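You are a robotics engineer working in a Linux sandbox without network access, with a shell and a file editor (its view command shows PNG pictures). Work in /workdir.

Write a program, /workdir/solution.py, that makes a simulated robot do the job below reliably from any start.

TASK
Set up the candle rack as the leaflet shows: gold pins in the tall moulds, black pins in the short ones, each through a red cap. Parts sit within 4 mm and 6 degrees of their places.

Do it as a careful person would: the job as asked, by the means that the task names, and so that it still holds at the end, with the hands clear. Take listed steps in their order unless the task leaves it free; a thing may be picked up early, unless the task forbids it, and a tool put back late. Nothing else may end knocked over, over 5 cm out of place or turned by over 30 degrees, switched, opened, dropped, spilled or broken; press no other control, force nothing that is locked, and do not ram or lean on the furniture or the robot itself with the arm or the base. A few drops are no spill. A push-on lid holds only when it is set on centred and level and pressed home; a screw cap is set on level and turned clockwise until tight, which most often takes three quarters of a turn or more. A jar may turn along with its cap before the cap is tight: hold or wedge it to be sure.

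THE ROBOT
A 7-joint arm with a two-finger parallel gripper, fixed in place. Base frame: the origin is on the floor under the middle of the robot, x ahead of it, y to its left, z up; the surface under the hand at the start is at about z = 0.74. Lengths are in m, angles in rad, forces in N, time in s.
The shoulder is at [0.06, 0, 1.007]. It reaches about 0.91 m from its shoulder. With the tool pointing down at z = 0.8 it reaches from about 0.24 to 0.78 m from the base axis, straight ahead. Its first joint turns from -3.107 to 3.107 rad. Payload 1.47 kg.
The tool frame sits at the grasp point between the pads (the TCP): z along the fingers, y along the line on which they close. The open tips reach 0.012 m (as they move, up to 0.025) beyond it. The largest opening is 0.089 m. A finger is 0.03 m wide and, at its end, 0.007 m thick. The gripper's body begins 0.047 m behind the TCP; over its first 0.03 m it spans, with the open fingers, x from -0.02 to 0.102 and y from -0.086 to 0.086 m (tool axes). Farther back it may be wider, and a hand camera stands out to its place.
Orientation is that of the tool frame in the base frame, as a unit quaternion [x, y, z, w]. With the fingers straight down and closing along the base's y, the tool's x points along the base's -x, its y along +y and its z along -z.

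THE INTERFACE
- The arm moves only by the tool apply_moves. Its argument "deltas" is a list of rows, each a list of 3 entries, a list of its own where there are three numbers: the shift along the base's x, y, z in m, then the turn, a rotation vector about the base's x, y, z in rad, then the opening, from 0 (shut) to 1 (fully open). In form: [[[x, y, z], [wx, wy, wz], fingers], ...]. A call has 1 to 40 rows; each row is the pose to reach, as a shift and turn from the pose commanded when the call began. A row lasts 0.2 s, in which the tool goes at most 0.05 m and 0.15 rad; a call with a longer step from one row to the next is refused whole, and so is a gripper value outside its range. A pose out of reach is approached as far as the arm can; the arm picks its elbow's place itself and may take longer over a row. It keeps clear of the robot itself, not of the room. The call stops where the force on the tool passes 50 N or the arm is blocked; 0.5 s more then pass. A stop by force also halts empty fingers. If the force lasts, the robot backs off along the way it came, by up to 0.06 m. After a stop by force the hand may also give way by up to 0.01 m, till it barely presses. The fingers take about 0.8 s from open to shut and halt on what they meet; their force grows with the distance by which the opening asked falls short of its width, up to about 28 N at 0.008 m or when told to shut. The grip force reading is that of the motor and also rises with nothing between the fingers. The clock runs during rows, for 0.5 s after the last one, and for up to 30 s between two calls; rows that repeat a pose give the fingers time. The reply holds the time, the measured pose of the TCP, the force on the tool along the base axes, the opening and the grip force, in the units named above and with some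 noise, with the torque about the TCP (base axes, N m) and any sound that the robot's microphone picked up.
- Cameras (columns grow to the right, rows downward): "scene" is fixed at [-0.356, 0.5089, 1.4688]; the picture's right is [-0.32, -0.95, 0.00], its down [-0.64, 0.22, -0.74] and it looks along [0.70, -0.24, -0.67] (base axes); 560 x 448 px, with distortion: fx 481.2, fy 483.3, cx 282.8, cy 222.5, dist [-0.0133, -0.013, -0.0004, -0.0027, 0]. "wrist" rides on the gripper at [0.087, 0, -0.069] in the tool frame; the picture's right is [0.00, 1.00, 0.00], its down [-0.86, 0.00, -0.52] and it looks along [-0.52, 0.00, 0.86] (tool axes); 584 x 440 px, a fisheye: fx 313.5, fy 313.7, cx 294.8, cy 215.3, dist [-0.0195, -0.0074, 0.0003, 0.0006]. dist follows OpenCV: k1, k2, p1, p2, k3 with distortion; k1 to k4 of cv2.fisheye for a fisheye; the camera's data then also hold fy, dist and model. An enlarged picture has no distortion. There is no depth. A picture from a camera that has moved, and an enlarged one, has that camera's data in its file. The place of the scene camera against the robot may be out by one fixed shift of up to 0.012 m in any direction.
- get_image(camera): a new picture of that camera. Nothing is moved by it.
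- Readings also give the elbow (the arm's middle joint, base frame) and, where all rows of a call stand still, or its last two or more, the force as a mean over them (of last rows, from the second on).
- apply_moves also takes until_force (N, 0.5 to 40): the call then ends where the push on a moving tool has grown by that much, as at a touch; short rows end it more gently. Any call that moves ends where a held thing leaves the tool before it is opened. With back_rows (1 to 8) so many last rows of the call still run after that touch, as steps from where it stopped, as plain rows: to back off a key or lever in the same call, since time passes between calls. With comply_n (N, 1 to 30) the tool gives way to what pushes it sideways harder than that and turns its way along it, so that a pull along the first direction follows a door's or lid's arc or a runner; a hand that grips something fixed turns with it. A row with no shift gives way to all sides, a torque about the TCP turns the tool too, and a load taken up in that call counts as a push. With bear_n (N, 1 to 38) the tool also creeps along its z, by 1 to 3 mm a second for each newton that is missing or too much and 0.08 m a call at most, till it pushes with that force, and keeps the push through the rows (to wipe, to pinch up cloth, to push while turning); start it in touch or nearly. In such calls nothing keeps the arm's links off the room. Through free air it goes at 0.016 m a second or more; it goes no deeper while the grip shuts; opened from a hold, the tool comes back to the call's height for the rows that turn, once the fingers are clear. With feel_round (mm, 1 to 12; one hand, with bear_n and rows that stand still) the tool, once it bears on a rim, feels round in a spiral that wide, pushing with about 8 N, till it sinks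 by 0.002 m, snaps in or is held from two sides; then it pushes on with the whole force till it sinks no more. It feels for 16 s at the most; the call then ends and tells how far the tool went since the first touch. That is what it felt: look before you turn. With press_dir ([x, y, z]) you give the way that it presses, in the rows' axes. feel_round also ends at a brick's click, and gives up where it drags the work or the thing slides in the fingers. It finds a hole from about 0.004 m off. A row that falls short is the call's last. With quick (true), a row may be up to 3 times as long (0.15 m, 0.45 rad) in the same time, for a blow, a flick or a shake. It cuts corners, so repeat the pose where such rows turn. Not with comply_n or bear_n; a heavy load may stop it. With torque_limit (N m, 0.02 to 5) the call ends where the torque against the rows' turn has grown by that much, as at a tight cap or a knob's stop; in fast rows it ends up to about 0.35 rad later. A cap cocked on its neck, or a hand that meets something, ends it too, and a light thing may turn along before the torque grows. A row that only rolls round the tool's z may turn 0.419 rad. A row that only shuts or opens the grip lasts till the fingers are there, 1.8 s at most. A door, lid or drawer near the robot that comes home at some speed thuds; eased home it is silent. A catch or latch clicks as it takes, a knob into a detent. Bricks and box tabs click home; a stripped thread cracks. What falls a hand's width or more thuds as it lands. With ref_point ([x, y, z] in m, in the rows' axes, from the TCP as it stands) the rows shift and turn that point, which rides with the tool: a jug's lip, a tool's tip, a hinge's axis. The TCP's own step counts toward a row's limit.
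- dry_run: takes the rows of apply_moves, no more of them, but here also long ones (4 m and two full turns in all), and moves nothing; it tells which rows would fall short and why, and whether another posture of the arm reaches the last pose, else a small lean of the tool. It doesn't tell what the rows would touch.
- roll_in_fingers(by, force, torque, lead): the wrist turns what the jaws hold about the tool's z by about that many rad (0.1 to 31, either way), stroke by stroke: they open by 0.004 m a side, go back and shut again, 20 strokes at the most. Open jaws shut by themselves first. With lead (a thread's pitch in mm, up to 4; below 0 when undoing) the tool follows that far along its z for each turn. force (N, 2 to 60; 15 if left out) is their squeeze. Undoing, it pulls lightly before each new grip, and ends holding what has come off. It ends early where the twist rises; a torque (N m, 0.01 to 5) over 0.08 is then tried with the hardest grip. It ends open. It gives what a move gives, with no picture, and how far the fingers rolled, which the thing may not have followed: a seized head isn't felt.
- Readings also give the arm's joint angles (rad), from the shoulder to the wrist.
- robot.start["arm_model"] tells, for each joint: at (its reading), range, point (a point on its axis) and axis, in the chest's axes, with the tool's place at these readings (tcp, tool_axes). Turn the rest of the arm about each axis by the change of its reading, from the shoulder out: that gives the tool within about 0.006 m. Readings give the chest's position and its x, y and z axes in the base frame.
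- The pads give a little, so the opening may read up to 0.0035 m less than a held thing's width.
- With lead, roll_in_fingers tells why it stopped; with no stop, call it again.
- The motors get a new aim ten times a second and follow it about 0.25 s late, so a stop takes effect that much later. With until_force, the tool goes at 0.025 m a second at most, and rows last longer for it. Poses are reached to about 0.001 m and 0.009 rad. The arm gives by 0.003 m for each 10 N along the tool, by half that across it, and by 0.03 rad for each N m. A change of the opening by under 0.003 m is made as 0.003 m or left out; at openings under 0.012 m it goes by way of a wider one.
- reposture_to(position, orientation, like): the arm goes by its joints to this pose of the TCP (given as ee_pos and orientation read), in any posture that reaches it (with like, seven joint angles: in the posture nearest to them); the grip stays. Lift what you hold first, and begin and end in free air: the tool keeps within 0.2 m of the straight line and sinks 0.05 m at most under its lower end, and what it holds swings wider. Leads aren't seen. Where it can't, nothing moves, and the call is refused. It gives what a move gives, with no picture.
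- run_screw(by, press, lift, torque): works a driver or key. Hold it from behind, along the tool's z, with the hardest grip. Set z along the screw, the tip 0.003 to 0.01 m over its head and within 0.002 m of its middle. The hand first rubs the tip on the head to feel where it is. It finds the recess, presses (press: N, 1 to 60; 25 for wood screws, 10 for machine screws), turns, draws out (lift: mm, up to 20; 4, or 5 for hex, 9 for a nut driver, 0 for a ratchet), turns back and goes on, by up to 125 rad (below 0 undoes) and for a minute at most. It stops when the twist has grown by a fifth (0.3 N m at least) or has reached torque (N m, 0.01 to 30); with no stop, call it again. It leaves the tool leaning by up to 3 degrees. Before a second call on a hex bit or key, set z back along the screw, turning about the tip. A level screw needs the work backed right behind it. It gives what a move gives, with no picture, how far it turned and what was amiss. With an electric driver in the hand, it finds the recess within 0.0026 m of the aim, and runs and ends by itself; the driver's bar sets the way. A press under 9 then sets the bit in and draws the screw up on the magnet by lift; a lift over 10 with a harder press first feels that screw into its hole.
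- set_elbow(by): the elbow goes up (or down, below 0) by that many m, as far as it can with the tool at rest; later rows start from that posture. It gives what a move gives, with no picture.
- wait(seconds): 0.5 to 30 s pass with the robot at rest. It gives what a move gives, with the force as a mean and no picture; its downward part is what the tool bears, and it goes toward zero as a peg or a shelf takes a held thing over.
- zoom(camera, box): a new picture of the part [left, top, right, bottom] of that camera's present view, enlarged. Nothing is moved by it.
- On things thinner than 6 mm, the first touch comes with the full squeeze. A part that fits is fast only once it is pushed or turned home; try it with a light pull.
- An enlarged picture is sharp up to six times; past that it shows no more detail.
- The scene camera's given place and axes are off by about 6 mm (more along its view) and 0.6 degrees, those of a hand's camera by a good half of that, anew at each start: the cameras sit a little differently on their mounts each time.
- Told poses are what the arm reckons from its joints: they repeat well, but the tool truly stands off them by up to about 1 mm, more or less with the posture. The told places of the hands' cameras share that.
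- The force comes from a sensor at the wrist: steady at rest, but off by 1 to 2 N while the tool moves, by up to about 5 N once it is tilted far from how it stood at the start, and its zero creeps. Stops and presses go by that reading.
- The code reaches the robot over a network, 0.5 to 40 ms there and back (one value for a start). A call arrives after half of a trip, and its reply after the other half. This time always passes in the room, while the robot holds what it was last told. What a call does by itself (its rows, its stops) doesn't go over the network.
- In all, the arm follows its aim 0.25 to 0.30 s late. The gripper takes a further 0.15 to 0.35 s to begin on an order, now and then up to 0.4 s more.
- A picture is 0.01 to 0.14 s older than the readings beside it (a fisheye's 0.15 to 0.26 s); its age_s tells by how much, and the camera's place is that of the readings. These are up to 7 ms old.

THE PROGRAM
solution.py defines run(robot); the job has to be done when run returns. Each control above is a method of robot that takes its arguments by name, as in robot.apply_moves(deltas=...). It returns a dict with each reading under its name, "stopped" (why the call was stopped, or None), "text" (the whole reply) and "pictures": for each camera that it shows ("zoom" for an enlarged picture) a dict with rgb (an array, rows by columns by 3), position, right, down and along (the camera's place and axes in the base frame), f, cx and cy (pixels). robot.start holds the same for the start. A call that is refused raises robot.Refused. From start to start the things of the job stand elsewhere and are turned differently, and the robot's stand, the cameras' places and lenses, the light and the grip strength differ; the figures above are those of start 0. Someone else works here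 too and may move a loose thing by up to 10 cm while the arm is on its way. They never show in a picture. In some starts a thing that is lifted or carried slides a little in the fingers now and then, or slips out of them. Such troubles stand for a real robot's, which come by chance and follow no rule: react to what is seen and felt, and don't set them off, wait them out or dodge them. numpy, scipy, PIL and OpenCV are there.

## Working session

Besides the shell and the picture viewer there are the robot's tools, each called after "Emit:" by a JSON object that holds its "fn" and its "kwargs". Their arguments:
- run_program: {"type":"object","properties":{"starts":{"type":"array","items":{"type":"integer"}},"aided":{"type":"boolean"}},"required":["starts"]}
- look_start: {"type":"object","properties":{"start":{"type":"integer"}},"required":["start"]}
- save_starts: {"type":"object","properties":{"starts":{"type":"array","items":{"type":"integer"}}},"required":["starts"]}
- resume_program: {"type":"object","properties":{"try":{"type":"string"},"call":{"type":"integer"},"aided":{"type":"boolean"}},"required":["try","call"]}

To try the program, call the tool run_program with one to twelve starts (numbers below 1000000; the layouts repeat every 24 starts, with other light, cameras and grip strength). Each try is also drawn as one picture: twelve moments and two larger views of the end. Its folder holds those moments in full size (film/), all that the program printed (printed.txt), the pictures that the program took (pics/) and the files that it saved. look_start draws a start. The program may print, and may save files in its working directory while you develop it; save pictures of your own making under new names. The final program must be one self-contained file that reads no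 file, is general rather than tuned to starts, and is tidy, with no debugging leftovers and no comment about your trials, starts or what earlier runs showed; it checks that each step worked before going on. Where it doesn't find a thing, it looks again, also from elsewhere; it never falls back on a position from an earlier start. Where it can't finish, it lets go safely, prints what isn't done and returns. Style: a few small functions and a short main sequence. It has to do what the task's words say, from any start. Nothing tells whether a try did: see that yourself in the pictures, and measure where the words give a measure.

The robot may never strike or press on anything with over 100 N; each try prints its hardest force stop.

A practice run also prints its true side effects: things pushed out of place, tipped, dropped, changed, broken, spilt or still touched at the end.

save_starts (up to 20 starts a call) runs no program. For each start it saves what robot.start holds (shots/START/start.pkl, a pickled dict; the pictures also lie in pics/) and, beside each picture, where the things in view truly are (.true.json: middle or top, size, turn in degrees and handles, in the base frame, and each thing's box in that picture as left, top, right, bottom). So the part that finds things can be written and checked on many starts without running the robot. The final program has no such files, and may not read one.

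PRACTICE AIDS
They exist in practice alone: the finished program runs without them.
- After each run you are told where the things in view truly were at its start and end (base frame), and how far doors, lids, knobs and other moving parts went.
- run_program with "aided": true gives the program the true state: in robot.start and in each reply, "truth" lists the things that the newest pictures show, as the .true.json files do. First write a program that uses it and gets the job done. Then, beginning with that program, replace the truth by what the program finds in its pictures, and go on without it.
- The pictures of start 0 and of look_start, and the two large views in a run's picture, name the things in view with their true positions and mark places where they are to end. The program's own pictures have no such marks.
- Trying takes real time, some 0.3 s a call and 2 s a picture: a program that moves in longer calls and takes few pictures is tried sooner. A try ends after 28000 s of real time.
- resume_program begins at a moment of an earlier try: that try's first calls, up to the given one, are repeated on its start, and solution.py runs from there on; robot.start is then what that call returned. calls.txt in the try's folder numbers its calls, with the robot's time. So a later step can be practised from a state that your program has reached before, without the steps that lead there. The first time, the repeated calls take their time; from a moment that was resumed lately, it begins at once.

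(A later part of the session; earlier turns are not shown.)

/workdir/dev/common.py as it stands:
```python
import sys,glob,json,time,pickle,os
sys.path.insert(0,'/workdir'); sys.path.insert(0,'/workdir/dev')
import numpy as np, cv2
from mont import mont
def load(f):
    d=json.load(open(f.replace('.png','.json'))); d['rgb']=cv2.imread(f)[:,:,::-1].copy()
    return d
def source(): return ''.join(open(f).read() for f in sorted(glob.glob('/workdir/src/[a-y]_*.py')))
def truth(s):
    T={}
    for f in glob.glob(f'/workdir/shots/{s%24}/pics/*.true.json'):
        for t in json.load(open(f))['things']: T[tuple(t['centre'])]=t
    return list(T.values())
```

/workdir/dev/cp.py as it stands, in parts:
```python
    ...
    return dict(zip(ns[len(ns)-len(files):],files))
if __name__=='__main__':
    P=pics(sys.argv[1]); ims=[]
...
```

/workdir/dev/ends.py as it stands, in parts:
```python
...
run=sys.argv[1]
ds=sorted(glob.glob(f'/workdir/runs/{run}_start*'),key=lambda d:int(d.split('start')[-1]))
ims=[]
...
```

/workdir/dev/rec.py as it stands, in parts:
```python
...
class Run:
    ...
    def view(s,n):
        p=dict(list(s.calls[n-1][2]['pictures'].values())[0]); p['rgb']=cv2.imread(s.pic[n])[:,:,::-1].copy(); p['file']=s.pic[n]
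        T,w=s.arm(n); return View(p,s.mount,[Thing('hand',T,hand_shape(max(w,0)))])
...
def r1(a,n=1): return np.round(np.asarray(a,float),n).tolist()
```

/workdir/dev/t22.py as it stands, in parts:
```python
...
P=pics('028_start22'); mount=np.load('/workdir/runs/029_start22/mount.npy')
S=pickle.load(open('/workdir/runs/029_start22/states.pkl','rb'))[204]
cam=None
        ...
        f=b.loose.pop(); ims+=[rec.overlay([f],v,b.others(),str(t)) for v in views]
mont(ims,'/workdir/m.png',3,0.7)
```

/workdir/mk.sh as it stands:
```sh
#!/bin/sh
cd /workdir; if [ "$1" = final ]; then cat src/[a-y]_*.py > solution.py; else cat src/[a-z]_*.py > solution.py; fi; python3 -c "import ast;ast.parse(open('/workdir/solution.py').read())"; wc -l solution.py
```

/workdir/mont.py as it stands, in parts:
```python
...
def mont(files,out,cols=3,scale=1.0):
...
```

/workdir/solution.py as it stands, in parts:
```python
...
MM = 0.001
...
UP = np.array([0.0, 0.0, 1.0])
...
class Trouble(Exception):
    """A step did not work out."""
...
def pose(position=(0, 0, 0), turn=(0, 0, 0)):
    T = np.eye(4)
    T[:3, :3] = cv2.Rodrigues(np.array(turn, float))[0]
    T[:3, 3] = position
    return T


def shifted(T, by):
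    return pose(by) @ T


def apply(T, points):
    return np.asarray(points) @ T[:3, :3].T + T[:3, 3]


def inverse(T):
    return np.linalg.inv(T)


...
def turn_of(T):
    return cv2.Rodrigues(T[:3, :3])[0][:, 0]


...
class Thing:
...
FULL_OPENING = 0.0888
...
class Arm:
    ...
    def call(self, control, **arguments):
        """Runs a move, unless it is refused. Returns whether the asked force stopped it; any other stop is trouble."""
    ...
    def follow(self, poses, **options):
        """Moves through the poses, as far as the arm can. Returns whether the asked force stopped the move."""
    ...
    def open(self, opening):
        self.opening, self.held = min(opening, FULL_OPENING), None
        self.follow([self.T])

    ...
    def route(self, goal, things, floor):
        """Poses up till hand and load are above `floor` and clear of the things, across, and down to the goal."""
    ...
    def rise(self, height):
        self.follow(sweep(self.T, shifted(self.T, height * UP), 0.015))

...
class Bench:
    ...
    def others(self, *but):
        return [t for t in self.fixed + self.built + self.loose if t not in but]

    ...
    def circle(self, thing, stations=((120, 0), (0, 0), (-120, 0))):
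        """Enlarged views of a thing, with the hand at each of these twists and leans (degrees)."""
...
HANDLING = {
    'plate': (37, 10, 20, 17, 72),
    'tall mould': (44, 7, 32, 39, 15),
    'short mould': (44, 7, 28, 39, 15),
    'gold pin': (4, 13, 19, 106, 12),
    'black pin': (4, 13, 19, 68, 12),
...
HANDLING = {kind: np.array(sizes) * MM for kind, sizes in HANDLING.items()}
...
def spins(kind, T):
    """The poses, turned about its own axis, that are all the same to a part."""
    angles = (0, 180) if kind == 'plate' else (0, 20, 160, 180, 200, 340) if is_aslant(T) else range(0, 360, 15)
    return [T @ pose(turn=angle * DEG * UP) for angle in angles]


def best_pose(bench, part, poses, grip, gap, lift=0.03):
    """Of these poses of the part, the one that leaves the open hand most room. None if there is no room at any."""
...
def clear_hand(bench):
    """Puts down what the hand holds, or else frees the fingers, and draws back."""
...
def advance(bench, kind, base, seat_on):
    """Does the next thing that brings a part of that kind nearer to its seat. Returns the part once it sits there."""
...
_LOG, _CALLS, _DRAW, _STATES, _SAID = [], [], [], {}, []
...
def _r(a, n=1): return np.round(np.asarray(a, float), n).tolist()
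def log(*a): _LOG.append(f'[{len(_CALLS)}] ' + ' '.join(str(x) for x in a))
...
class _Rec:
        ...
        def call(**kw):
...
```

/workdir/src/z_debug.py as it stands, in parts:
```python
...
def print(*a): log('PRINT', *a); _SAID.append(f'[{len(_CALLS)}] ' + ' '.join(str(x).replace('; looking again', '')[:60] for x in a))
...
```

```bash
cd /workdir; cat > dev/rackdrop.py <<'E'

# practice only: let parts go over the rack, to see how they land
_RNG, _DROPS, _SAMPLES = [], [], []
def _rng(arm):
    if not _RNG: _RNG.append(np.random.default_rng(int(abs(arm.robot.start['ee_pos'][0] * 1e4) + abs(arm.robot.start['pictures']['scene']['f'] * 100)) + SEED))
    return _RNG[0]
def drop_over_rack(bench, base, seat_on):
    arm, part = bench.arm, bench.arm.held; rng = _rng(arm)
    _, gap, _, entry, above = HANDLING[part.kind]
    seat = best_pose(bench, part, spins(part.kind, base.T @ seat_on), arm.grip, gap, entry + above)
    if seat is None: seat = base.T @ seat_on
    way = arm.route(seat @ pose((0, 0, entry + above)) @ inverse(arm.grip), bench.others(), bench.table + 0.15)
    loc = [apply(inverse(bench.built[0].T), (T @ arm.grip)[:3, 3]) for T in way]
    over = [k for k, p in enumerate(loc) if abs(p[0]) < .13 and abs(p[1]) < .075]
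    far = [k for k in over if np.linalg.norm(way[k][:2, 3] - way[-1][:2, 3]) > .004] or over
    k = int(rng.choice(far)); first = max(0, k - 30)
    if first: arm.follow(way[:first])
    rows = [[(T[:3, 3] - arm.T[:3, 3]).tolist(), turn_of(T @ inverse(arm.T)).tolist(), (arm.width + 0.012) / FULL_OPENING if n >= k else 0.0] for n, T in list(enumerate(way + way[-1:] * 3))[first:k + 3]]
    log('DROP', part.kind, 'row', k, 'of', len(way), _r(loc[k] / MM, 0))
    arm.held, arm.opening = None, arm.width + 0.012
    arm.call('apply_moves', deltas=rows)
    raise Trouble(f'dropped {part.kind}')
E
cat > dev/collect.py <<'E'
_insert, _install = insert, install
def assemble_(bench):
    rng = _rng(bench.arm); u = rng.random()
    first, n = (int(rng.integers(2, 5)), 3) if u < .3 else (int(rng.integers(7, 11)), 3) if u < .78 else (int(rng.integers(13, 17)), 3)
    count = [0]
    def inst(bench, kind, base, seat_on):
        count[0] += 1
        if count[0] <= first: return _install(bench, kind, base, seat_on)
        if count[0] > first + n: raise Trouble('enough')
        globals()['insert'] = drop_over_rack
        for _ in range(3):
            try: advance(bench, kind, base, seat_on)
            except Trouble as t:
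                if 'dropped' in str(t) or 'slipped' in str(t): break
                clear_hand(bench)
        bench.arm.open(FULL_OPENING); bench.arm.rise(.08); a = len(_CALLS)
        bench.circle(Thing('plate', shifted(bench.built[1].T, 0.05 * UP)), [(120, 0), (60, 0), (0, 0), (-60, 0), (-120, 0)])
        _STATES[('sample', a)] = dict(last=len(_CALLS), kind=kind, table=bench.table, **{k: [(t.kind, t.T) for t in getattr(bench, k)] for k in ('fixed', 'built', 'loose')})
        return Thing(kind, base.T @ seat_on)
    globals()['install'] = inst
    _assemble(bench)
_assemble, assemble = assemble, assemble_
E
./mk.sh; (echo "SEED = 1"; cat dev/rackdrop.py dev/collect.py) >> solution.py; python3 -c "import ast;ast.parse(open('solution.py').read())"
```

```text
1375 solution.py
```

Emit:
{"fn": "run_program", "kwargs": {"starts": [12,13,14,15,16,17,18,19,20,21,22,23], "aided": true}}

```text
start 12: the program ran to its end; ended at 1070 s after 420 calls; force stops 0; side effects: none; picture: runs/030_start12/film.png
truly, at the start (base frame, m): candle rack middle [0.516, 0.332, 0.775], turned -45.0 degrees; hole plate middle [0.399, 0.203, 0.758], turned -49.0 degrees; tall candle mould middle [0.217, 0.31, 0.795], turned 152.0 degrees; long wick pin middle [0.936, 0.06, 0.805], turned 121.0 degrees; centring cap middle [0.447, 0.568, 0.746], turned -167.0 degrees; tall candle mould middle [0.359, 0.5, 0.795], turned 116.0 degrees; long wick pin middle [0.669, -0.104, 0.805], turned 97.0 degrees; centring cap middle [0.303, 0.391, 0.746], turned 45.0 degrees; tall candle mould middle [0.121, 0.4, 0.795], turned 127.0 degrees; long wick pin middle [0.822, 0.017, 0.805], turned -175.0 degrees; centring cap middle [0.133, 0.562, 0.746], turned -32.0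 degrees; short candle mould middle [0.301, 0.545, 0.776], turned 70.0 degrees; short wick pin middle [0.703, 0.238, 0.786], turned -38.0 degrees; centring cap middle [0.607, 0.121, 0.746], turned 163.0 degrees; short candle mould middle [0.261, 0.456, 0.776], turned 55.0 degrees; short wick pin middle [0.603, -0.047, 0.786], turned 147.0 degrees
truly, at the end (base frame, m): candle rack middle [0.516, 0.332, 0.775], turned -45.0 degrees; hole plate middle [0.516, 0.332, 0.799], turned -45.0 degrees; tall candle mould middle [0.49, 0.412, 0.82], turned 137.0 degrees; long wick pin middle [0.597, 0.306, 0.834], turned 150.0 degrees; centring cap middle [0.53, 0.362, 0.884], turned 149.0 degrees; tall candle mould middle [0.596, 0.306, 0.82], turned 56.0 degrees; long wick pin middle [0.49, 0.411, 0.834], turned 156.0 degrees; centring cap middle [0.489, 0.412, 0.872], turned 0.0 degrees; tall candle mould middle [0.542, 0.359, 0.82], turned 53.0 degrees; long wick pin middle [0.543, 0.36, 0.834], turned -145.0 degrees; centring cap middle [0.43, 0.368, 0.839], turned -110.0 degrees; short candle mould middle [0.491, 0.307, 0.801], turned 41.0 degrees; short wick pin middle [0.491, 0.307, 0.815], turned -22.0 degrees; centring cap middle [0.596, 0.305, 0.872], turned 118.0 degrees; short candle mould middle [0.438, 0.359, 0.801], turned 39.0 degrees; short wick pin middle [0.439, 0.359, 0.815], turned -169.0 degrees
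1 said; last ['[313] the cap is not where it was'] calls 420 real 772

start 13: the program ran to its end; ended at 629 s after 248 calls; force stops 0; side effects: none; picture: runs/030_start13/film.png
truly, at the start (base frame, m): candle rack middle [0.651, 0.282, 0.775], turned -46.0 degrees; hole plate middle [0.5, 0.153, 0.758], turned -48.0 degrees; tall candle mould middle [0.392, 0.419, 0.795], turned -90.0 degrees; long wick pin middle [0.899, -0.051, 0.805], turned 20.0 degrees; centring cap middle [0.333, 0.298, 0.746], turned 34.0 degrees; tall candle mould middle [0.296, 0.401, 0.795], turned 61.0 degrees; long wick pin middle [0.751, 0.067, 0.805], turned 127.0 degrees; centring cap middle [0.272, 0.229, 0.746], turned 25.0 degrees; tall candle mould middle [0.556, 0.441, 0.795], turned 8.0 degrees; long wick pin middle [0.634, 0.042, 0.805], turned -58.0 degrees; centring cap middle [0.355, 0.533, 0.746], turned 13.0 degrees; short candle mould middle [0.141, 0.407, 0.776], turned 119.0 degrees; short wick pin middle [0.785, -0.12, 0.786], turned -100.0 degrees; centring cap middle [0.597, -0.106, 0.746], turned 103.0 degrees; short candle mould middle [0.237, 0.348, 0.776], turned 97.0 degrees; short wick pin middle [0.834, 0.205, 0.786], turned 166.0 degrees
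truly, at the end (base frame, m): candle rack middle [0.651, 0.282, 0.775], turned -46.0 degrees; hole plate middle [0.651, 0.283, 0.799], turned -46.0 degrees; tall candle mould middle [0.678, 0.308, 0.82], turned -137.0 degrees; long wick pin middle [0.678, 0.309, 0.834], turned 40.0 degrees; centring cap middle [0.333, 0.298, 0.746], turned 34.0 degrees; tall candle mould middle [0.627, 0.362, 0.82], turned 29.0 degrees; long wick pin middle [0.686, 0.245, 0.869], turned -118.0 degrees; centring cap middle [0.272, 0.229, 0.746], turned 25.0 degrees; tall candle mould middle [0.729, 0.254, 0.82], turned -24.0 degrees; long wick pin middle [0.623, 0.257, 0.834], turned 5.0 degrees; centring cap middle [0.355, 0.533, 0.746], turned 13.0 degrees; short candle mould middle [0.624, 0.257, 0.801], turned 73.0 degrees; short wick pin middle [0.785, -0.12, 0.786], turned -100.0 degrees; centring cap middle [0.597, -0.106, 0.746], turned 103.0 degrees; short candle mould middle [0.573, 0.311, 0.801], turned 65.0 degrees; short wick pin middle [0.834, 0.205, 0.786], turned 166.0 degrees
2 said; last ['[246] Not in place: 3 x gold pin, 3 x black pin, 6 x cap'] calls 248 real 513

start 14: the program ran to its end; ended at 656 s after 273 calls; force stops 0; side effects: none; picture: runs/030_start14/film.png
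truly, at the start (base frame, m): candle rack middle [0.544, 0.252, 0.775], turned -50.0 degrees; hole plate middle [0.416, 0.108, 0.758], turned -42.0 degrees; tall candle mould middle [0.231, 0.586, 0.795], turned 45.0 degrees; long wick pin middle [0.733, 0.044, 0.805], turned 14.0 degrees; centring cap middle [0.337, 0.602, 0.746], turned -40.0 degrees; tall candle mould middle [0.279, 0.235, 0.795], turned 55.0 degrees; long wick pin middle [0.709, 0.156, 0.805], turned -17.0 degrees; centring cap middle [0.499, 0.47, 0.746], turned 55.0 degrees; tall candle mould middle [0.162, 0.35, 0.795], turned 107.0 degrees; long wick pin middle [0.671, 0.019, 0.805], turned 136.0 degrees; centring cap middle [0.133, 0.433, 0.746], turned -120.0 degrees; short candle mould middle [0.21, 0.465, 0.776], turned 142.0 degrees; short wick pin middle [0.636, -0.054, 0.786], turned -65.0 degrees; centring cap middle [0.758, -0.148, 0.746], turned 147.0 degrees; short candle mould middle [0.597, 0.383, 0.776], turned 77.0 degrees; short wick pin middle [0.804, -0.09, 0.786], turned 88.0 degrees
truly, at the end (base frame, m): candle rack middle [0.544, 0.252, 0.775], turned -50.0 degrees; hole plate middle [0.545, 0.251, 0.799], turned -50.0 degrees; tall candle mould middle [0.621, 0.218, 0.82], turned -36.0 degrees; long wick pin middle [0.632, 0.206, 0.94], turned 36.0 degrees; centring cap middle [0.337, 0.602, 0.746], turned -40.0 degrees; tall candle mould middle [0.527, 0.332, 0.82], turned 50.0 degrees; long wick pin middle [0.573, 0.275, 0.834], turned -7.0 degrees; centring cap middle [0.499, 0.47, 0.746], turned 55.0 degrees; tall candle mould middle [0.574, 0.275, 0.82], turned 27.0 degrees; long wick pin middle [0.527, 0.333, 0.834], turned 175.0 degrees; centring cap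 middle [0.133, 0.433, 0.746], turned -120.0 degrees; short candle mould middle [0.469, 0.285, 0.801], turned 106.0 degrees; short wick pin middle [0.563, 0.171, 0.815], turned -11.0 degrees; centring cap middle [0.758, -0.148, 0.746], turned 147.0 degrees; short candle mould middle [0.564, 0.17, 0.801], turned 74.0 degrees; short wick pin middle [0.804, -0.09, 0.786], turned 88.0 degrees
2 said; last ['[271] Not in place: 1 x gold pin, 3 x black pin, 6 x cap'] calls 273 real 527

start 15: the program ran to its end; ended at 910 s after 362 calls; force stops 0; side effects: none; picture: runs/030_start15/film.png
truly, at the start (base frame, m): candle rack middle [0.464, 0.324, 0.775], turned -43.0 degrees; hole plate middle [0.29, 0.223, 0.758], turned -48.0 degrees; tall candle mould middle [0.335, 0.627, 0.795], turned 35.0 degrees; long wick pin middle [0.618, 0.383, 0.805], turned 117.0 degrees; centring cap middle [0.156, 0.362, 0.746], turned -145.0 degrees; tall candle mould middle [0.442, 0.525, 0.795], turned -159.0 degrees; long wick pin middle [0.444, 0.037, 0.805], turned -58.0 degrees; centring cap middle [0.269, 0.726, 0.746], turned 68.0 degrees; tall candle mould middle [0.224, 0.517, 0.795], turned -37.0 degrees; long wick pin middle [0.68, 0.111, 0.805], turned 77.0 degrees; centring cap middle [0.051, 0.389, 0.746], turned -29.0 degrees; short candle mould middle [0.053, 0.58, 0.776], turned 109.0 degrees; short wick pin middle [0.743, 0.082, 0.786], turned -139.0 degrees; centring cap middle [0.547, -0.033, 0.746], turned 112.0 degrees; short candle mould middle [0.096, 0.464, 0.776], turned 98.0 degrees; short wick pin middle [0.658, 0.327, 0.786], turned -83.0 degrees
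truly, at the end (base frame, m): candle rack middle [0.464, 0.324, 0.775], turned -43.0 degrees; hole plate middle [0.464, 0.323, 0.799], turned 137.0 degrees; tall candle mould middle [0.543, 0.3, 0.82], turned -23.0 degrees; long wick pin middle [0.544, 0.3, 0.834], turned 119.0 degrees; centring cap middle [0.435, 0.402, 0.872], turned 143.0 degrees; tall candle mould middle [0.489, 0.351, 0.82], turned 143.0 degrees; long wick pin middle [0.436, 0.402, 0.834], turned -11.0 degrees; centring cap middle [0.269, 0.726, 0.746], turned 68.0 degrees; tall candle mould middle [0.435, 0.402, 0.82], turned -65.0 degrees; long wick pin middle [0.489, 0.35, 0.834], turned 94.0 degrees; centring cap middle [0.489, 0.351, 0.872], turned -132.0 degrees; short candle mould middle [0.44, 0.297, 0.801], turned 51.0 degrees; short wick pin middle [0.495, 0.246, 0.815], turned -108.0 degrees; centring cap middle [0.655, 0.125, 0.746], turned -76.0 degrees; short candle mould middle [0.385, 0.347, 0.801], turned 55.0 degrees; short wick pin middle [0.44, 0.297, 0.815], turned -85.0 degrees
2 said; last ['[360] Not in place: 4 x cap'] calls 362 real 698

start 16: the program ran to its end; ended at 406 s after 156 calls; force stops 0; side effects: none; picture: runs/030_start16/film.png
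truly, at the start (base frame, m): candle rack middle [0.548, 0.072, 0.775], turned 70.0 degrees; hole plate middle [0.321, 0.143, 0.758], turned -97.0 degrees; tall candle mould middle [0.476, 0.532, 0.795], turned 99.0 degrees; long wick pin middle [0.531, -0.169, 0.805], turned -155.0 degrees; centring cap middle [0.292, 0.458, 0.746], turned -120.0 degrees; tall candle mould middle [0.519, 0.333, 0.795], turned -147.0 degrees; long wick pin middle [0.602, -0.122, 0.805], turned -75.0 degrees; centring cap middle [0.596, 0.346, 0.746], turned 89.0 degrees; tall candle mould middle [0.416, 0.323, 0.795], turned 22.0 degrees; long wick pin middle [0.654, -0.216, 0.805], turned 21.0 degrees; centring cap middle [0.6, 0.453, 0.746], turned 46.0 degrees; short candle mould middle [0.366, 0.506, 0.776], turned 177.0 degrees; short wick pin middle [0.269, -0.208, 0.786], turned -88.0 degrees; centring cap middle [0.323, -0.069, 0.746], turned 172.0 degrees; short candle mould middle [0.342, 0.351, 0.776], turned 3.0 degrees; short wick pin middle [0.426, -0.239, 0.786], turned -143.0 degrees
truly, at the end (base frame, m): candle rack middle [0.548, 0.072, 0.775], turned 70.0 degrees; hole plate middle [0.549, 0.072, 0.799], turned -110.0 degrees; tall candle mould middle [0.533, 0.12, 0.826], turned 145.0 degrees; long wick pin middle [0.531, -0.169, 0.805], turned -155.0 degrees; centring cap middle [0.292, 0.458, 0.746], turned -120.0 degrees; tall candle mould middle [0.584, 0.059, 0.82], turned -152.0 degrees; long wick pin middle [0.602, -0.122, 0.805], turned -75.0 degrees; centring cap middle [0.596, 0.346, 0.746], turned 89.0 degrees; tall candle mould middle [0.61, 0.129, 0.82], turned -15.0 degrees; long wick pin middle [0.654, -0.216, 0.805], turned 21.0 degrees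; centring cap middle [0.6, 0.453, 0.746], turned 46.0 degrees; short candle mould middle [0.366, 0.506, 0.776], turned 177.0 degrees; short wick pin middle [0.269, -0.208, 0.786], turned -88.0 degrees; centring cap middle [0.323, -0.069, 0.746], turned 172.0 degrees; short candle mould middle [0.341, 0.255, 0.762], turned -114.0 degrees; short wick pin middle [0.426, -0.239, 0.786], turned -143.0 degrees
2 said; last ['[154] Not in place: 1 x tall mould, 3 x short mould, 3 x gold pin, 3 x black pin'] calls 156 real 371

start 17: the program ran to its end; ended at 700 s after 287 calls; force stops 0; side effects: none; picture: runs/030_start17/film.png
truly, at the start (base frame, m): candle rack middle [0.557, 0.121, 0.775], turned -88.0 degrees; hole plate middle [0.372, 0.164, 0.758], turned -91.0 degrees; tall candle mould middle [0.531, 0.388, 0.795], turned -143.0 degrees; long wick pin middle [0.678, 0.057, 0.805], turned 165.0 degrees; centring cap middle [0.515, 0.495, 0.746], turned -60.0 degrees; tall candle mould middle [0.623, 0.508, 0.795], turned -68.0 degrees; long wick pin middle [0.463, -0.268, 0.805], turned -160.0 degrees; centring cap middle [0.366, 0.442, 0.746], turned 71.0 degrees; tall candle mould middle [0.644, 0.306, 0.795], turned 30.0 degrees; long wick pin middle [0.528, -0.328, 0.805], turned 44.0 degrees; centring cap middle [0.448, 0.372, 0.746], turned -108.0 degrees; short candle mould middle [0.641, 0.412, 0.776], turned 107.0 degrees; short wick pin middle [0.691, -0.052, 0.786], turned 46.0 degrees; centring cap middle [0.474, -0.1, 0.746], turned -5.0 degrees; short candle mould middle [0.354, 0.337, 0.776], turned 16.0 degrees; short wick pin middle [0.36, -0.234, 0.786], turned -9.0 degrees
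truly, at the end (base frame, m): candle rack middle [0.557, 0.121, 0.775], turned -88.0 degrees; hole plate middle [0.558, 0.121, 0.799], turned -88.0 degrees; tall candle mould middle [0.593, 0.196, 0.82], turned -171.0 degrees; long wick pin middle [0.598, 0.048, 0.834], turned 166.0 degrees; centring cap middle [0.515, 0.495, 0.746], turned -60.0 degrees; tall candle mould middle [0.598, 0.049, 0.82], turned -67.0 degrees; long wick pin middle [0.594, 0.196, 0.834], turned -113.0 degrees; centring cap middle [0.366, 0.442, 0.746], turned 71.0 degrees; tall candle mould middle [0.595, 0.123, 0.82], turned 47.0 degrees; long wick pin middle [0.596, 0.123, 0.834], turned 91.0 degrees; centring cap middle [0.448, 0.372, 0.746], turned -108.0 degrees; short candle mould middle [0.521, 0.121, 0.801], turned 94.0 degrees; short wick pin middle [0.604, 0.005, 0.85], turned 48.0 degrees; centring cap middle [0.474, -0.1, 0.746], turned -5.0 degrees; short candle mould middle [0.519, 0.194, 0.801], turned -18.0 degrees; short wick pin middle [0.509, 0.083, 0.85], turned 58.0 degrees
2 said; last ['[285] Not in place: 3 x black pin, 6 x cap'] calls 287 real 572

start 18: the program ran to its end; ended at 892 s after 357 calls; force stops 0; side effects: wax cap on the floor; picture: runs/030_start18/film.png
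truly, at the start (base frame, m): candle rack middle [0.61, 0.044, 0.775], turned -86.0 degrees; hole plate middle [0.382, 0.029, 0.758], turned -87.0 degrees; tall candle mould middle [0.618, 0.341, 0.795], turned 10.0 degrees; long wick pin middle [0.634, -0.292, 0.805], turned -11.0 degrees; centring cap middle [0.409, 0.347, 0.746], turned -172.0 degrees; tall candle mould middle [0.486, 0.541, 0.795], turned 118.0 degrees; long wick pin middle [0.528, -0.235, 0.805], turned 93.0 degrees; centring cap middle [0.401, 0.226, 0.746], turned -52.0 degrees; tall candle mould middle [0.501, 0.231, 0.795], turned -145.0 degrees; long wick pin middle [0.613, -0.357, 0.805], turned 78.0 degrees; centring cap middle [0.38, 0.463, 0.746], turned -140.0 degrees; short candle mould middle [0.495, 0.416, 0.776], turned 157.0 degrees; short wick pin middle [0.687, -0.226, 0.786], turned -47.0 degrees; centring cap middle [0.339, -0.211, 0.746], turned 15.0 degrees; short candle mould middle [0.666, 0.262, 0.776], turned 46.0 degrees; short wick pin middle [0.345, -0.398, 0.786], turned 169.0 degrees
truly, at the end (base frame, m): candle rack middle [0.61, 0.044, 0.775], turned -86.0 degrees; hole plate middle [0.611, 0.043, 0.799], turned -86.0 degrees; tall candle mould middle [0.648, 0.046, 0.82], turned 29.0 degrees; long wick pin middle [0.648, 0.045, 0.834], turned 20.0 degrees; centring cap middle [0.409, 0.347, 0.746], turned -172.0 degrees; tall candle mould middle [0.653, -0.028, 0.82], turned 33.0 degrees; long wick pin middle [0.642, 0.119, 0.834], turned 127.0 degrees; tall candle mould middle [0.643, 0.12, 0.82], turned -153.0 degrees; long wick pin middle [0.652, -0.028, 0.834], turned 111.0 degrees; centring cap middle [0.38, 0.463, 0.746], turned -140.0 degrees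; short candle mould middle [0.569, 0.115, 0.801], turned 126.0 degrees; short wick pin middle [0.581, -0.033, 0.815], turned -42.0 degrees; centring cap middle [0.633, 0.112, 0.876], turned 102.0 degrees; short candle mould middle [0.574, 0.04, 0.801], turned 16.0 degrees; short wick pin middle [0.57, 0.115, 0.815], turned -112.0 degrees; centring cap middle [0.589, -0.171, 0.746], turned -93.0 degrees
2 said; last ['[355] Not in place: 6 x cap'] calls 357 real 664

start 19: the program ran to its end; ended at 948 s after 381 calls; force stops 0; side effects: none; picture: runs/030_start19/film.png
truly, at the start (base frame, m): candle rack middle [0.542, -0.191, 0.775], turned -106.0 degrees; hole plate middle [0.334, -0.117, 0.758], turned -98.0 degrees; tall candle mould middle [0.445, 0.123, 0.795], turned -82.0 degrees; long wick pin middle [0.546, -0.503, 0.805], turned 23.0 degrees; centring cap middle [0.628, 0.016, 0.746], turned 123.0 degrees; tall candle mould middle [0.459, 0.231, 0.795], turned -49.0 degrees; long wick pin middle [0.699, -0.551, 0.805], turned 122.0 degrees; centring cap middle [0.581, 0.158, 0.746], turned -110.0 degrees; tall candle mould middle [0.34, 0.105, 0.795], turned 89.0 degrees; long wick pin middle [0.468, -0.524, 0.805], turned -67.0 degrees; centring cap middle [0.346, 0.301, 0.746], turned -136.0 degrees; short candle mould middle [0.541, 0.064, 0.776], turned -58.0 degrees; short wick pin middle [0.358, -0.295, 0.786], turned -166.0 degrees; centring cap middle [0.467, -0.387, 0.746], turned 154.0 degrees; short candle mould middle [0.269, 0.217, 0.776], turned -85.0 degrees; short wick pin middle [0.347, -0.524, 0.786], turned 84.0 degrees
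truly, at the end (base frame, m): candle rack middle [0.542, -0.191, 0.775], turned -106.0 degrees; hole plate middle [0.542, -0.191, 0.799], turned -106.0 degrees; tall candle mould middle [0.578, -0.202, 0.82], turned -158.0 degrees; long wick pin middle [0.578, -0.202, 0.834], turned 52.0 degrees; centring cap middle [0.628, 0.018, 0.746], turned 123.0 degrees; tall candle mould middle [0.555, -0.273, 0.82], turned -141.0 degrees; long wick pin middle [0.555, -0.273, 0.834], turned -179.0 degrees; centring cap middle [0.653, 0.011, 0.755], turned -163.0 degrees; tall candle mould middle [0.598, -0.131, 0.82], turned 58.0 degrees; long wick pin middle [0.599, -0.131, 0.834], turned -39.0 degrees; centring cap middle [0.582, -0.032, 0.746], turned 147.0 degrees; short candle mould middle [0.507, -0.181, 0.801], turned -90.0 degrees; short wick pin middle [0.528, -0.109, 0.815], turned -136.0 degrees; centring cap middle [0.469, -0.493, 0.746], turned 160.0 degrees; short candle mould middle [0.527, -0.109, 0.801], turned -130.0 degrees; short wick pin middle [0.508, -0.182, 0.815], turned 127.0 degrees
3 said; last ['[379] Not in place: 6 x cap'] calls 381 real 712

start 20: the program ran to its end; ended at 407 s after 162 calls; force stops 0; side effects: none; picture: runs/030_start20/film.png
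truly, at the start (base frame, m): candle rack middle [0.559, -0.14, 0.775], turned 109.0 degrees; hole plate middle [0.339, -0.1, 0.758], turned -91.0 degrees; tall candle mould middle [0.622, 0.162, 0.795], turned 149.0 degrees; long wick pin middle [0.593, -0.323, 0.805], turned -108.0 degrees; centring cap middle [0.338, 0.118, 0.746], turned -72.0 degrees; tall candle mould middle [0.504, 0.059, 0.795], turned -124.0 degrees; long wick pin middle [0.659, -0.343, 0.805], turned -66.0 degrees; centring cap middle [0.535, 0.228, 0.746], turned -153.0 degrees; tall candle mould middle [0.665, 0.272, 0.795], turned -173.0 degrees; long wick pin middle [0.329, -0.554, 0.805], turned -165.0 degrees; centring cap middle [0.306, 0.351, 0.746], turned 160.0 degrees; short candle mould middle [0.429, 0.086, 0.776], turned -87.0 degrees; short wick pin middle [0.643, -0.414, 0.786], turned 138.0 degrees; centring cap middle [0.375, -0.3, 0.746], turned 102.0 degrees; short candle mould middle [0.429, 0.256, 0.776], turned 29.0 degrees; short wick pin middle [0.444, -0.369, 0.786], turned 21.0 degrees
truly, at the end (base frame, m): candle rack middle [0.559, -0.14, 0.775], turned 109.0 degrees; hole plate middle [0.56, -0.141, 0.799], turned -71.0 degrees; tall candle mould middle [0.596, -0.129, 0.82], turned 108.0 degrees; long wick pin middle [0.593, -0.323, 0.805], turned -108.0 degrees; centring cap middle [0.338, 0.118, 0.746], turned -72.0 degrees; tall candle mould middle [0.571, -0.059, 0.82], turned -150.0 degrees; long wick pin middle [0.659, -0.343, 0.805], turned -66.0 degrees; centring cap middle [0.535, 0.228, 0.746], turned -153.0 degrees; tall candle mould middle [0.584, -0.233, 0.826], turned 142.0 degrees; long wick pin middle [0.329, -0.554, 0.805], turned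 -165.0 degrees; centring cap middle [0.306, 0.351, 0.746], turned 160.0 degrees; short candle mould middle [0.372, -0.269, 0.762], turned -166.0 degrees; short wick pin middle [0.643, -0.414, 0.786], turned 138.0 degrees; centring cap middle [0.334, -0.309, 0.746], turned 103.0 degrees; short candle mould middle [0.429, 0.256, 0.776], turned 29.0 degrees; short wick pin middle [0.444, -0.369, 0.786], turned 21.0 degrees
2 said; last ['[160] Not in place: 1 x tall mould, 3 x short mould, 3 x gold pin, 3 x black pin'] calls 162 real 393

start 21: the program ran to its end; ended at 645 s after 265 calls; force stops 0; side effects: none; picture: runs/030_start21/film.png
truly, at the start (base frame, m): candle rack middle [0.515, 0.0, 0.775], turned -90.0 degrees; hole plate middle [0.318, -0.02, 0.758], turned -84.0 degrees; tall candle mould middle [0.591, 0.47, 0.795], turned -58.0 degrees; long wick pin middle [0.532, -0.298, 0.805], turned -171.0 degrees; centring cap middle [0.289, 0.373, 0.746], turned -64.0 degrees; tall candle mould middle [0.384, 0.307, 0.795], turned 164.0 degrees; long wick pin middle [0.406, -0.348, 0.805], turned -66.0 degrees; centring cap middle [0.342, 0.169, 0.746], turned 124.0 degrees; tall candle mould middle [0.573, 0.366, 0.795], turned -79.0 degrees; long wick pin middle [0.495, -0.2, 0.805], turned 81.0 degrees; centring cap middle [0.489, 0.351, 0.746], turned 164.0 degrees; short candle mould middle [0.43, 0.483, 0.776], turned -66.0 degrees; short wick pin middle [0.622, -0.438, 0.786], turned -3.0 degrees; centring cap middle [0.28, -0.388, 0.746], turned -154.0 degrees; short candle mould middle [0.636, 0.164, 0.776], turned 73.0 degrees; short wick pin middle [0.375, -0.449, 0.786], turned 22.0 degrees
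truly, at the end (base frame, m): candle rack middle [0.515, 0.0, 0.775], turned -90.0 degrees; hole plate middle [0.516, 0.0, 0.799], turned -90.0 degrees; tall candle mould middle [0.553, -0.074, 0.82], turned -147.0 degrees; long wick pin middle [0.582, -0.276, 0.75], turned -164.0 degrees; centring cap middle [0.289, 0.373, 0.746], turned -64.0 degrees; tall candle mould middle [0.553, 0.074, 0.82], turned 134.0 degrees; long wick pin middle [0.553, -0.074, 0.834], turned -14.0 degrees; centring cap middle [0.342, 0.169, 0.746], turned 124.0 degrees; tall candle mould middle [0.553, 0.0, 0.82], turned -154.0 degrees; long wick pin middle [0.553, 0.074, 0.834], turned 126.0 degrees; centring cap middle [0.489, 0.351, 0.746], turned 164.0 degrees; short candle mould middle [0.48, -0.073, 0.801], turned -126.0 degrees; short wick pin middle [0.622, -0.438, 0.786], turned -3.0 degrees; centring cap middle [0.28, -0.388, 0.746], turned -154.0 degrees; short candle mould middle [0.48, 0.0, 0.801], turned 58.0 degrees; short wick pin middle [0.511, 0.027, 0.85], turned 118.0 degrees
2 said; last ['[263] Not in place: 2 x gold pin, 3 x black pin, 6 x cap'] calls 265 real 527

start 22: the program ran to its end; ended at 791 s after 301 calls; force stops 0; side effects: none; picture: runs/030_start22/film.png
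truly, at the start (base frame, m): candle rack middle [0.5, 0.285, 0.775], turned -46.0 degrees; hole plate middle [0.358, 0.164, 0.758], turned -55.0 degrees; tall candle mould middle [0.265, 0.553, 0.795], turned 22.0 degrees; long wick pin middle [0.666, 0.195, 0.805], turned -139.0 degrees; centring cap middle [0.317, 0.498, 0.746], turned 40.0 degrees; tall candle mould middle [0.38, 0.699, 0.795], turned 54.0 degrees; long wick pin middle [0.732, 0.064, 0.805], turned -137.0 degrees; centring cap middle [0.238, 0.442, 0.746], turned 77.0 degrees; tall candle mould middle [0.395, 0.455, 0.795], turned -166.0 degrees; long wick pin middle [0.757, -0.155, 0.805], turned 75.0 degrees; centring cap middle [0.054, 0.449, 0.746], turned -68.0 degrees; short candle mould middle [0.34, 0.404, 0.776], turned -31.0 degrees; short wick pin middle [0.587, 0.114, 0.786], turned -34.0 degrees; centring cap middle [0.669, -0.065, 0.746], turned 45.0 degrees; short candle mould middle [0.127, 0.654, 0.776], turned -45.0 degrees; short wick pin middle [0.653, 0.035, 0.786], turned -8.0 degrees
truly, at the end (base frame, m): candle rack middle [0.5, 0.285, 0.775], turned -46.0 degrees; hole plate middle [0.499, 0.286, 0.799], turned -46.0 degrees; tall candle mould middle [0.527, 0.31, 0.82], turned -54.0 degrees; long wick pin middle [0.475, 0.365, 0.834], turned -109.0 degrees; centring cap middle [0.317, 0.498, 0.746], turned 40.0 degrees; tall candle mould middle [0.579, 0.257, 0.82], turned -22.0 degrees; long wick pin middle [0.528, 0.31, 0.834], turned -109.0 degrees; centring cap middle [0.238, 0.442, 0.746], turned 77.0 degrees; tall candle mould middle [0.475, 0.364, 0.82], turned 106.0 degrees; long wick pin middle [0.636, 0.179, 0.805], turned 99.0 degrees; centring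 cap middle [0.054, 0.449, 0.746], turned -68.0 degrees; short candle mould middle [0.422, 0.312, 0.801], turned -46.0 degrees; short wick pin middle [0.626, 0.084, 0.75], turned 55.0 degrees; centring cap middle [0.669, -0.065, 0.746], turned 45.0 degrees; short candle mould middle [0.525, 0.206, 0.801], turned -105.0 degrees; short wick pin middle [0.653, 0.035, 0.786], turned -8.0 degrees
3 said; last ['[299] Not in place: 1 x gold pin, 3 x black pin, 6 x cap'] calls 301 real 608

start 23: the program ran to its end; ended at 355 s after 140 calls; force stops 0; side effects: none; picture: runs/030_start23/film.png
truly, at the start (base frame, m): candle rack middle [0.504, -0.046, 0.775], turned -94.0 degrees; hole plate middle [0.271, -0.044, 0.758], turned -90.0 degrees; tall candle mould middle [0.278, 0.146, 0.795], turned 96.0 degrees; long wick pin middle [0.333, -0.447, 0.805], turned -104.0 degrees; centring cap middle [0.315, 0.391, 0.746], turned -133.0 degrees; tall candle mould middle [0.518, 0.156, 0.795], turned 103.0 degrees; long wick pin middle [0.373, -0.314, 0.805], turned 31.0 degrees; centring cap middle [0.258, 0.301, 0.746], turned 164.0 degrees; tall candle mould middle [0.693, 0.321, 0.795], turned 99.0 degrees; long wick pin middle [0.243, -0.334, 0.805], turned 101.0 degrees; centring cap middle [0.505, 0.44, 0.746], turned 95.0 degrees; short candle mould middle [0.588, 0.386, 0.776], turned -50.0 degrees; short wick pin middle [0.288, -0.257, 0.786], turned -169.0 degrees; centring cap middle [0.257, -0.446, 0.746], turned 64.0 degrees; short candle mould middle [0.446, 0.329, 0.776], turned 114.0 degrees; short wick pin middle [0.422, -0.424, 0.786], turned 71.0 degrees
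truly, at the end (base frame, m): candle rack middle [0.504, -0.046, 0.775], turned -94.0 degrees; hole plate middle [0.503, -0.046, 0.799], turned -94.0 degrees; tall candle mould middle [0.545, 0.026, 0.82], turned 61.0 degrees; long wick pin middle [0.333, -0.447, 0.805], turned -104.0 degrees; centring cap middle [0.315, 0.391, 0.746], turned -133.0 degrees; tall candle mould middle [0.522, -0.07, 0.826], turned -9.0 degrees; long wick pin middle [0.373, -0.314, 0.805], turned 31.0 degrees; centring cap middle [0.258, 0.301, 0.746], turned 164.0 degrees; tall candle mould middle [0.643, -0.122, 0.762], turned 86.0 degrees; long wick pin middle [0.243, -0.334, 0.805], turned 101.0 degrees; centring cap middle [0.505, 0.44, 0.746], turned 95.0 degrees; short candle mould middle [0.588, 0.386, 0.776], turned -50.0 degrees; short wick pin middle [0.288, -0.257, 0.786], turned -169.0 degrees; centring cap middle [0.257, -0.446, 0.746], turned 64.0 degrees; short candle mould middle [0.446, 0.329, 0.776], turned 114.0 degrees; short wick pin middle [0.422, -0.424, 0.786], turned 71.0 degrees
2 said; last ['[138] Not in place: 2 x tall mould, 3 x short mould, 3 x gold pin, 3 x black pin'] calls 140 real 357
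```

```bash
cd /workdir; ./mk.sh; cat > dev/samples.py <<'E'
from rec import *
NAME={'tall candle mould':'tall mould','short candle mould':'short mould','long wick pin':'gold pin','short wick pin':'black pin','centring cap':'cap'}
def samples(run):
    for d in sorted(glob.glob(f'/workdir/runs/{run}_start*')):
        R=Run(os.path.basename(d)); S=pickle.load(open(d+'/states.pkl','rb'))
        for key,s in S.items():
            if isinstance(key,tuple):
                ns=[n for n in R.pic if key[1]<n<=s['last']]
                known={g:[Thing(k,T) for k,T in s[g]] for g in('fixed','built','loose')}
                tr={}
                for n in ns:
                    for t in R.calls[n-1][2].get('truth') or []:
                        if t.get('name') in NAME: tr[tuple(np.round(t['centre'],3))]=t
                allk=sum(known.values(),[])
                new=[t for t in tr.values() if all(k.kind!=NAME[t['name']] or np.linalg.norm(k.middle-t['centre'])>.005 for k in allk)]
                yield dict(name=os.path.basename(d)[9:]+'/%d'%key[1],R=R,ns=ns,known=known,new=new,table=s['table'],kind=s['kind'])
if __name__=='__main__':
    ims=[]
    for s in samples(sys.argv[1]):
        P=inverse(s['known']['built'][0].T)
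        on=[(NAME[t['name']],r1(apply(P,t['centre'])/MM,0)) for t in s['new']]
        on=[o for o in on if o[1][2]>26]
        print(s['name'],s['kind'],on)
        if on:
            im=cv2.resize(s['R'].view(s['ns'][2]).picture['rgb'][:,:,::-1].copy(),(300,300),interpolation=cv2.INTER_AREA); cv2.putText(im,s['name'],(4,16),0,.55,(0,255,255),2); ims.append(im)
    mont(ims,'/workdir/m.png',6,1)
E
cd dev; python3 - <<'E'
import pickle
st,c=pickle.load(open('/workdir/runs/030_start20/calls.pkl','rb'))
print([t for t in [x for x in c if x[0]=='zoom'][-1][2]['truth'] if 'tall' in str(t)][-1])
E
python3 samples.py 030 | tr -d ' ' | sed 's/\.0//g'
```

```text
1375 solution.py
{'name': 'tall candle mould', 'centre': [0.584, -0.233, 0.826], 'size': [0.044, 0.044, 0.11], 'yaw': 142.0, 'tilt': 90, 'foot_top_z': [0.8, 0.852]}
12/366cap[('cap',[-85,-36,99])]
12/389cap[('cap',[-85,-36,99])]
12/409cap[('cap',[-10,30,144]),('cap',[-85,-36,99])]
13/178goldpin[('goldpin',[-2,-38,94])]
13/200goldpin[('goldpin',[50,-1,129]),('goldpin',[-2,-38,94])]
13/234goldpin[('goldpin',[-2,37,94]),('goldpin',[50,-1,129]),('goldpin',[-2,-38,94])]
14/216goldpin[('goldpin',[90,37,200])]
14/238blackpin[('goldpin',[90,37,200])]
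14/261blackpin[('goldpin',[90,37,200]),('blackpin',[73,-39,75])]
15/309cap[]
15/330cap[]
15/350cap[]
16/95tallmould[('tallmould',[-40,-34,86])]
16/115shortmould[('tallmould',[-40,-34,86])]
16/140shortmould[('tallmould',[-40,-33,86])]
17/228blackpin[]
17/251blackpin[('blackpin',[37,-51,111])]
17/273blackpin[('blackpin',[117,42,111]),('blackpin',[37,-51,111])]
18/303cap[('cap',[-65,28,137])]
18/323cap[('cap',[-67,26,136])]
18/345cap[('cap',[-67,26,136])]
19/328cap[]
19/349cap[]
19/369cap[]
20/100tallmould[('tallmould',[23,-55,86])]
20/122shortmould[('tallmould',[23,-54,86])]
20/147shortmould[('tallmould',[95,-7,86])]
21/209goldpin[('goldpin',[75,37,94])]
21/229goldpin[('goldpin',[75,37,94])]
21/253blackpin[('goldpin',[75,37,94]),('blackpin',[-26,-5,110])]
22/245goldpin[('goldpin',[171,24,64])]
22/265blackpin[]
22/289blackpin[]
23/75tallmould[('tallmould',[22,16,85])]
23/101tallmould[('tallmould',[23,21,85])]
23/123shortmould[('tallmould',[23,21,85])]
```

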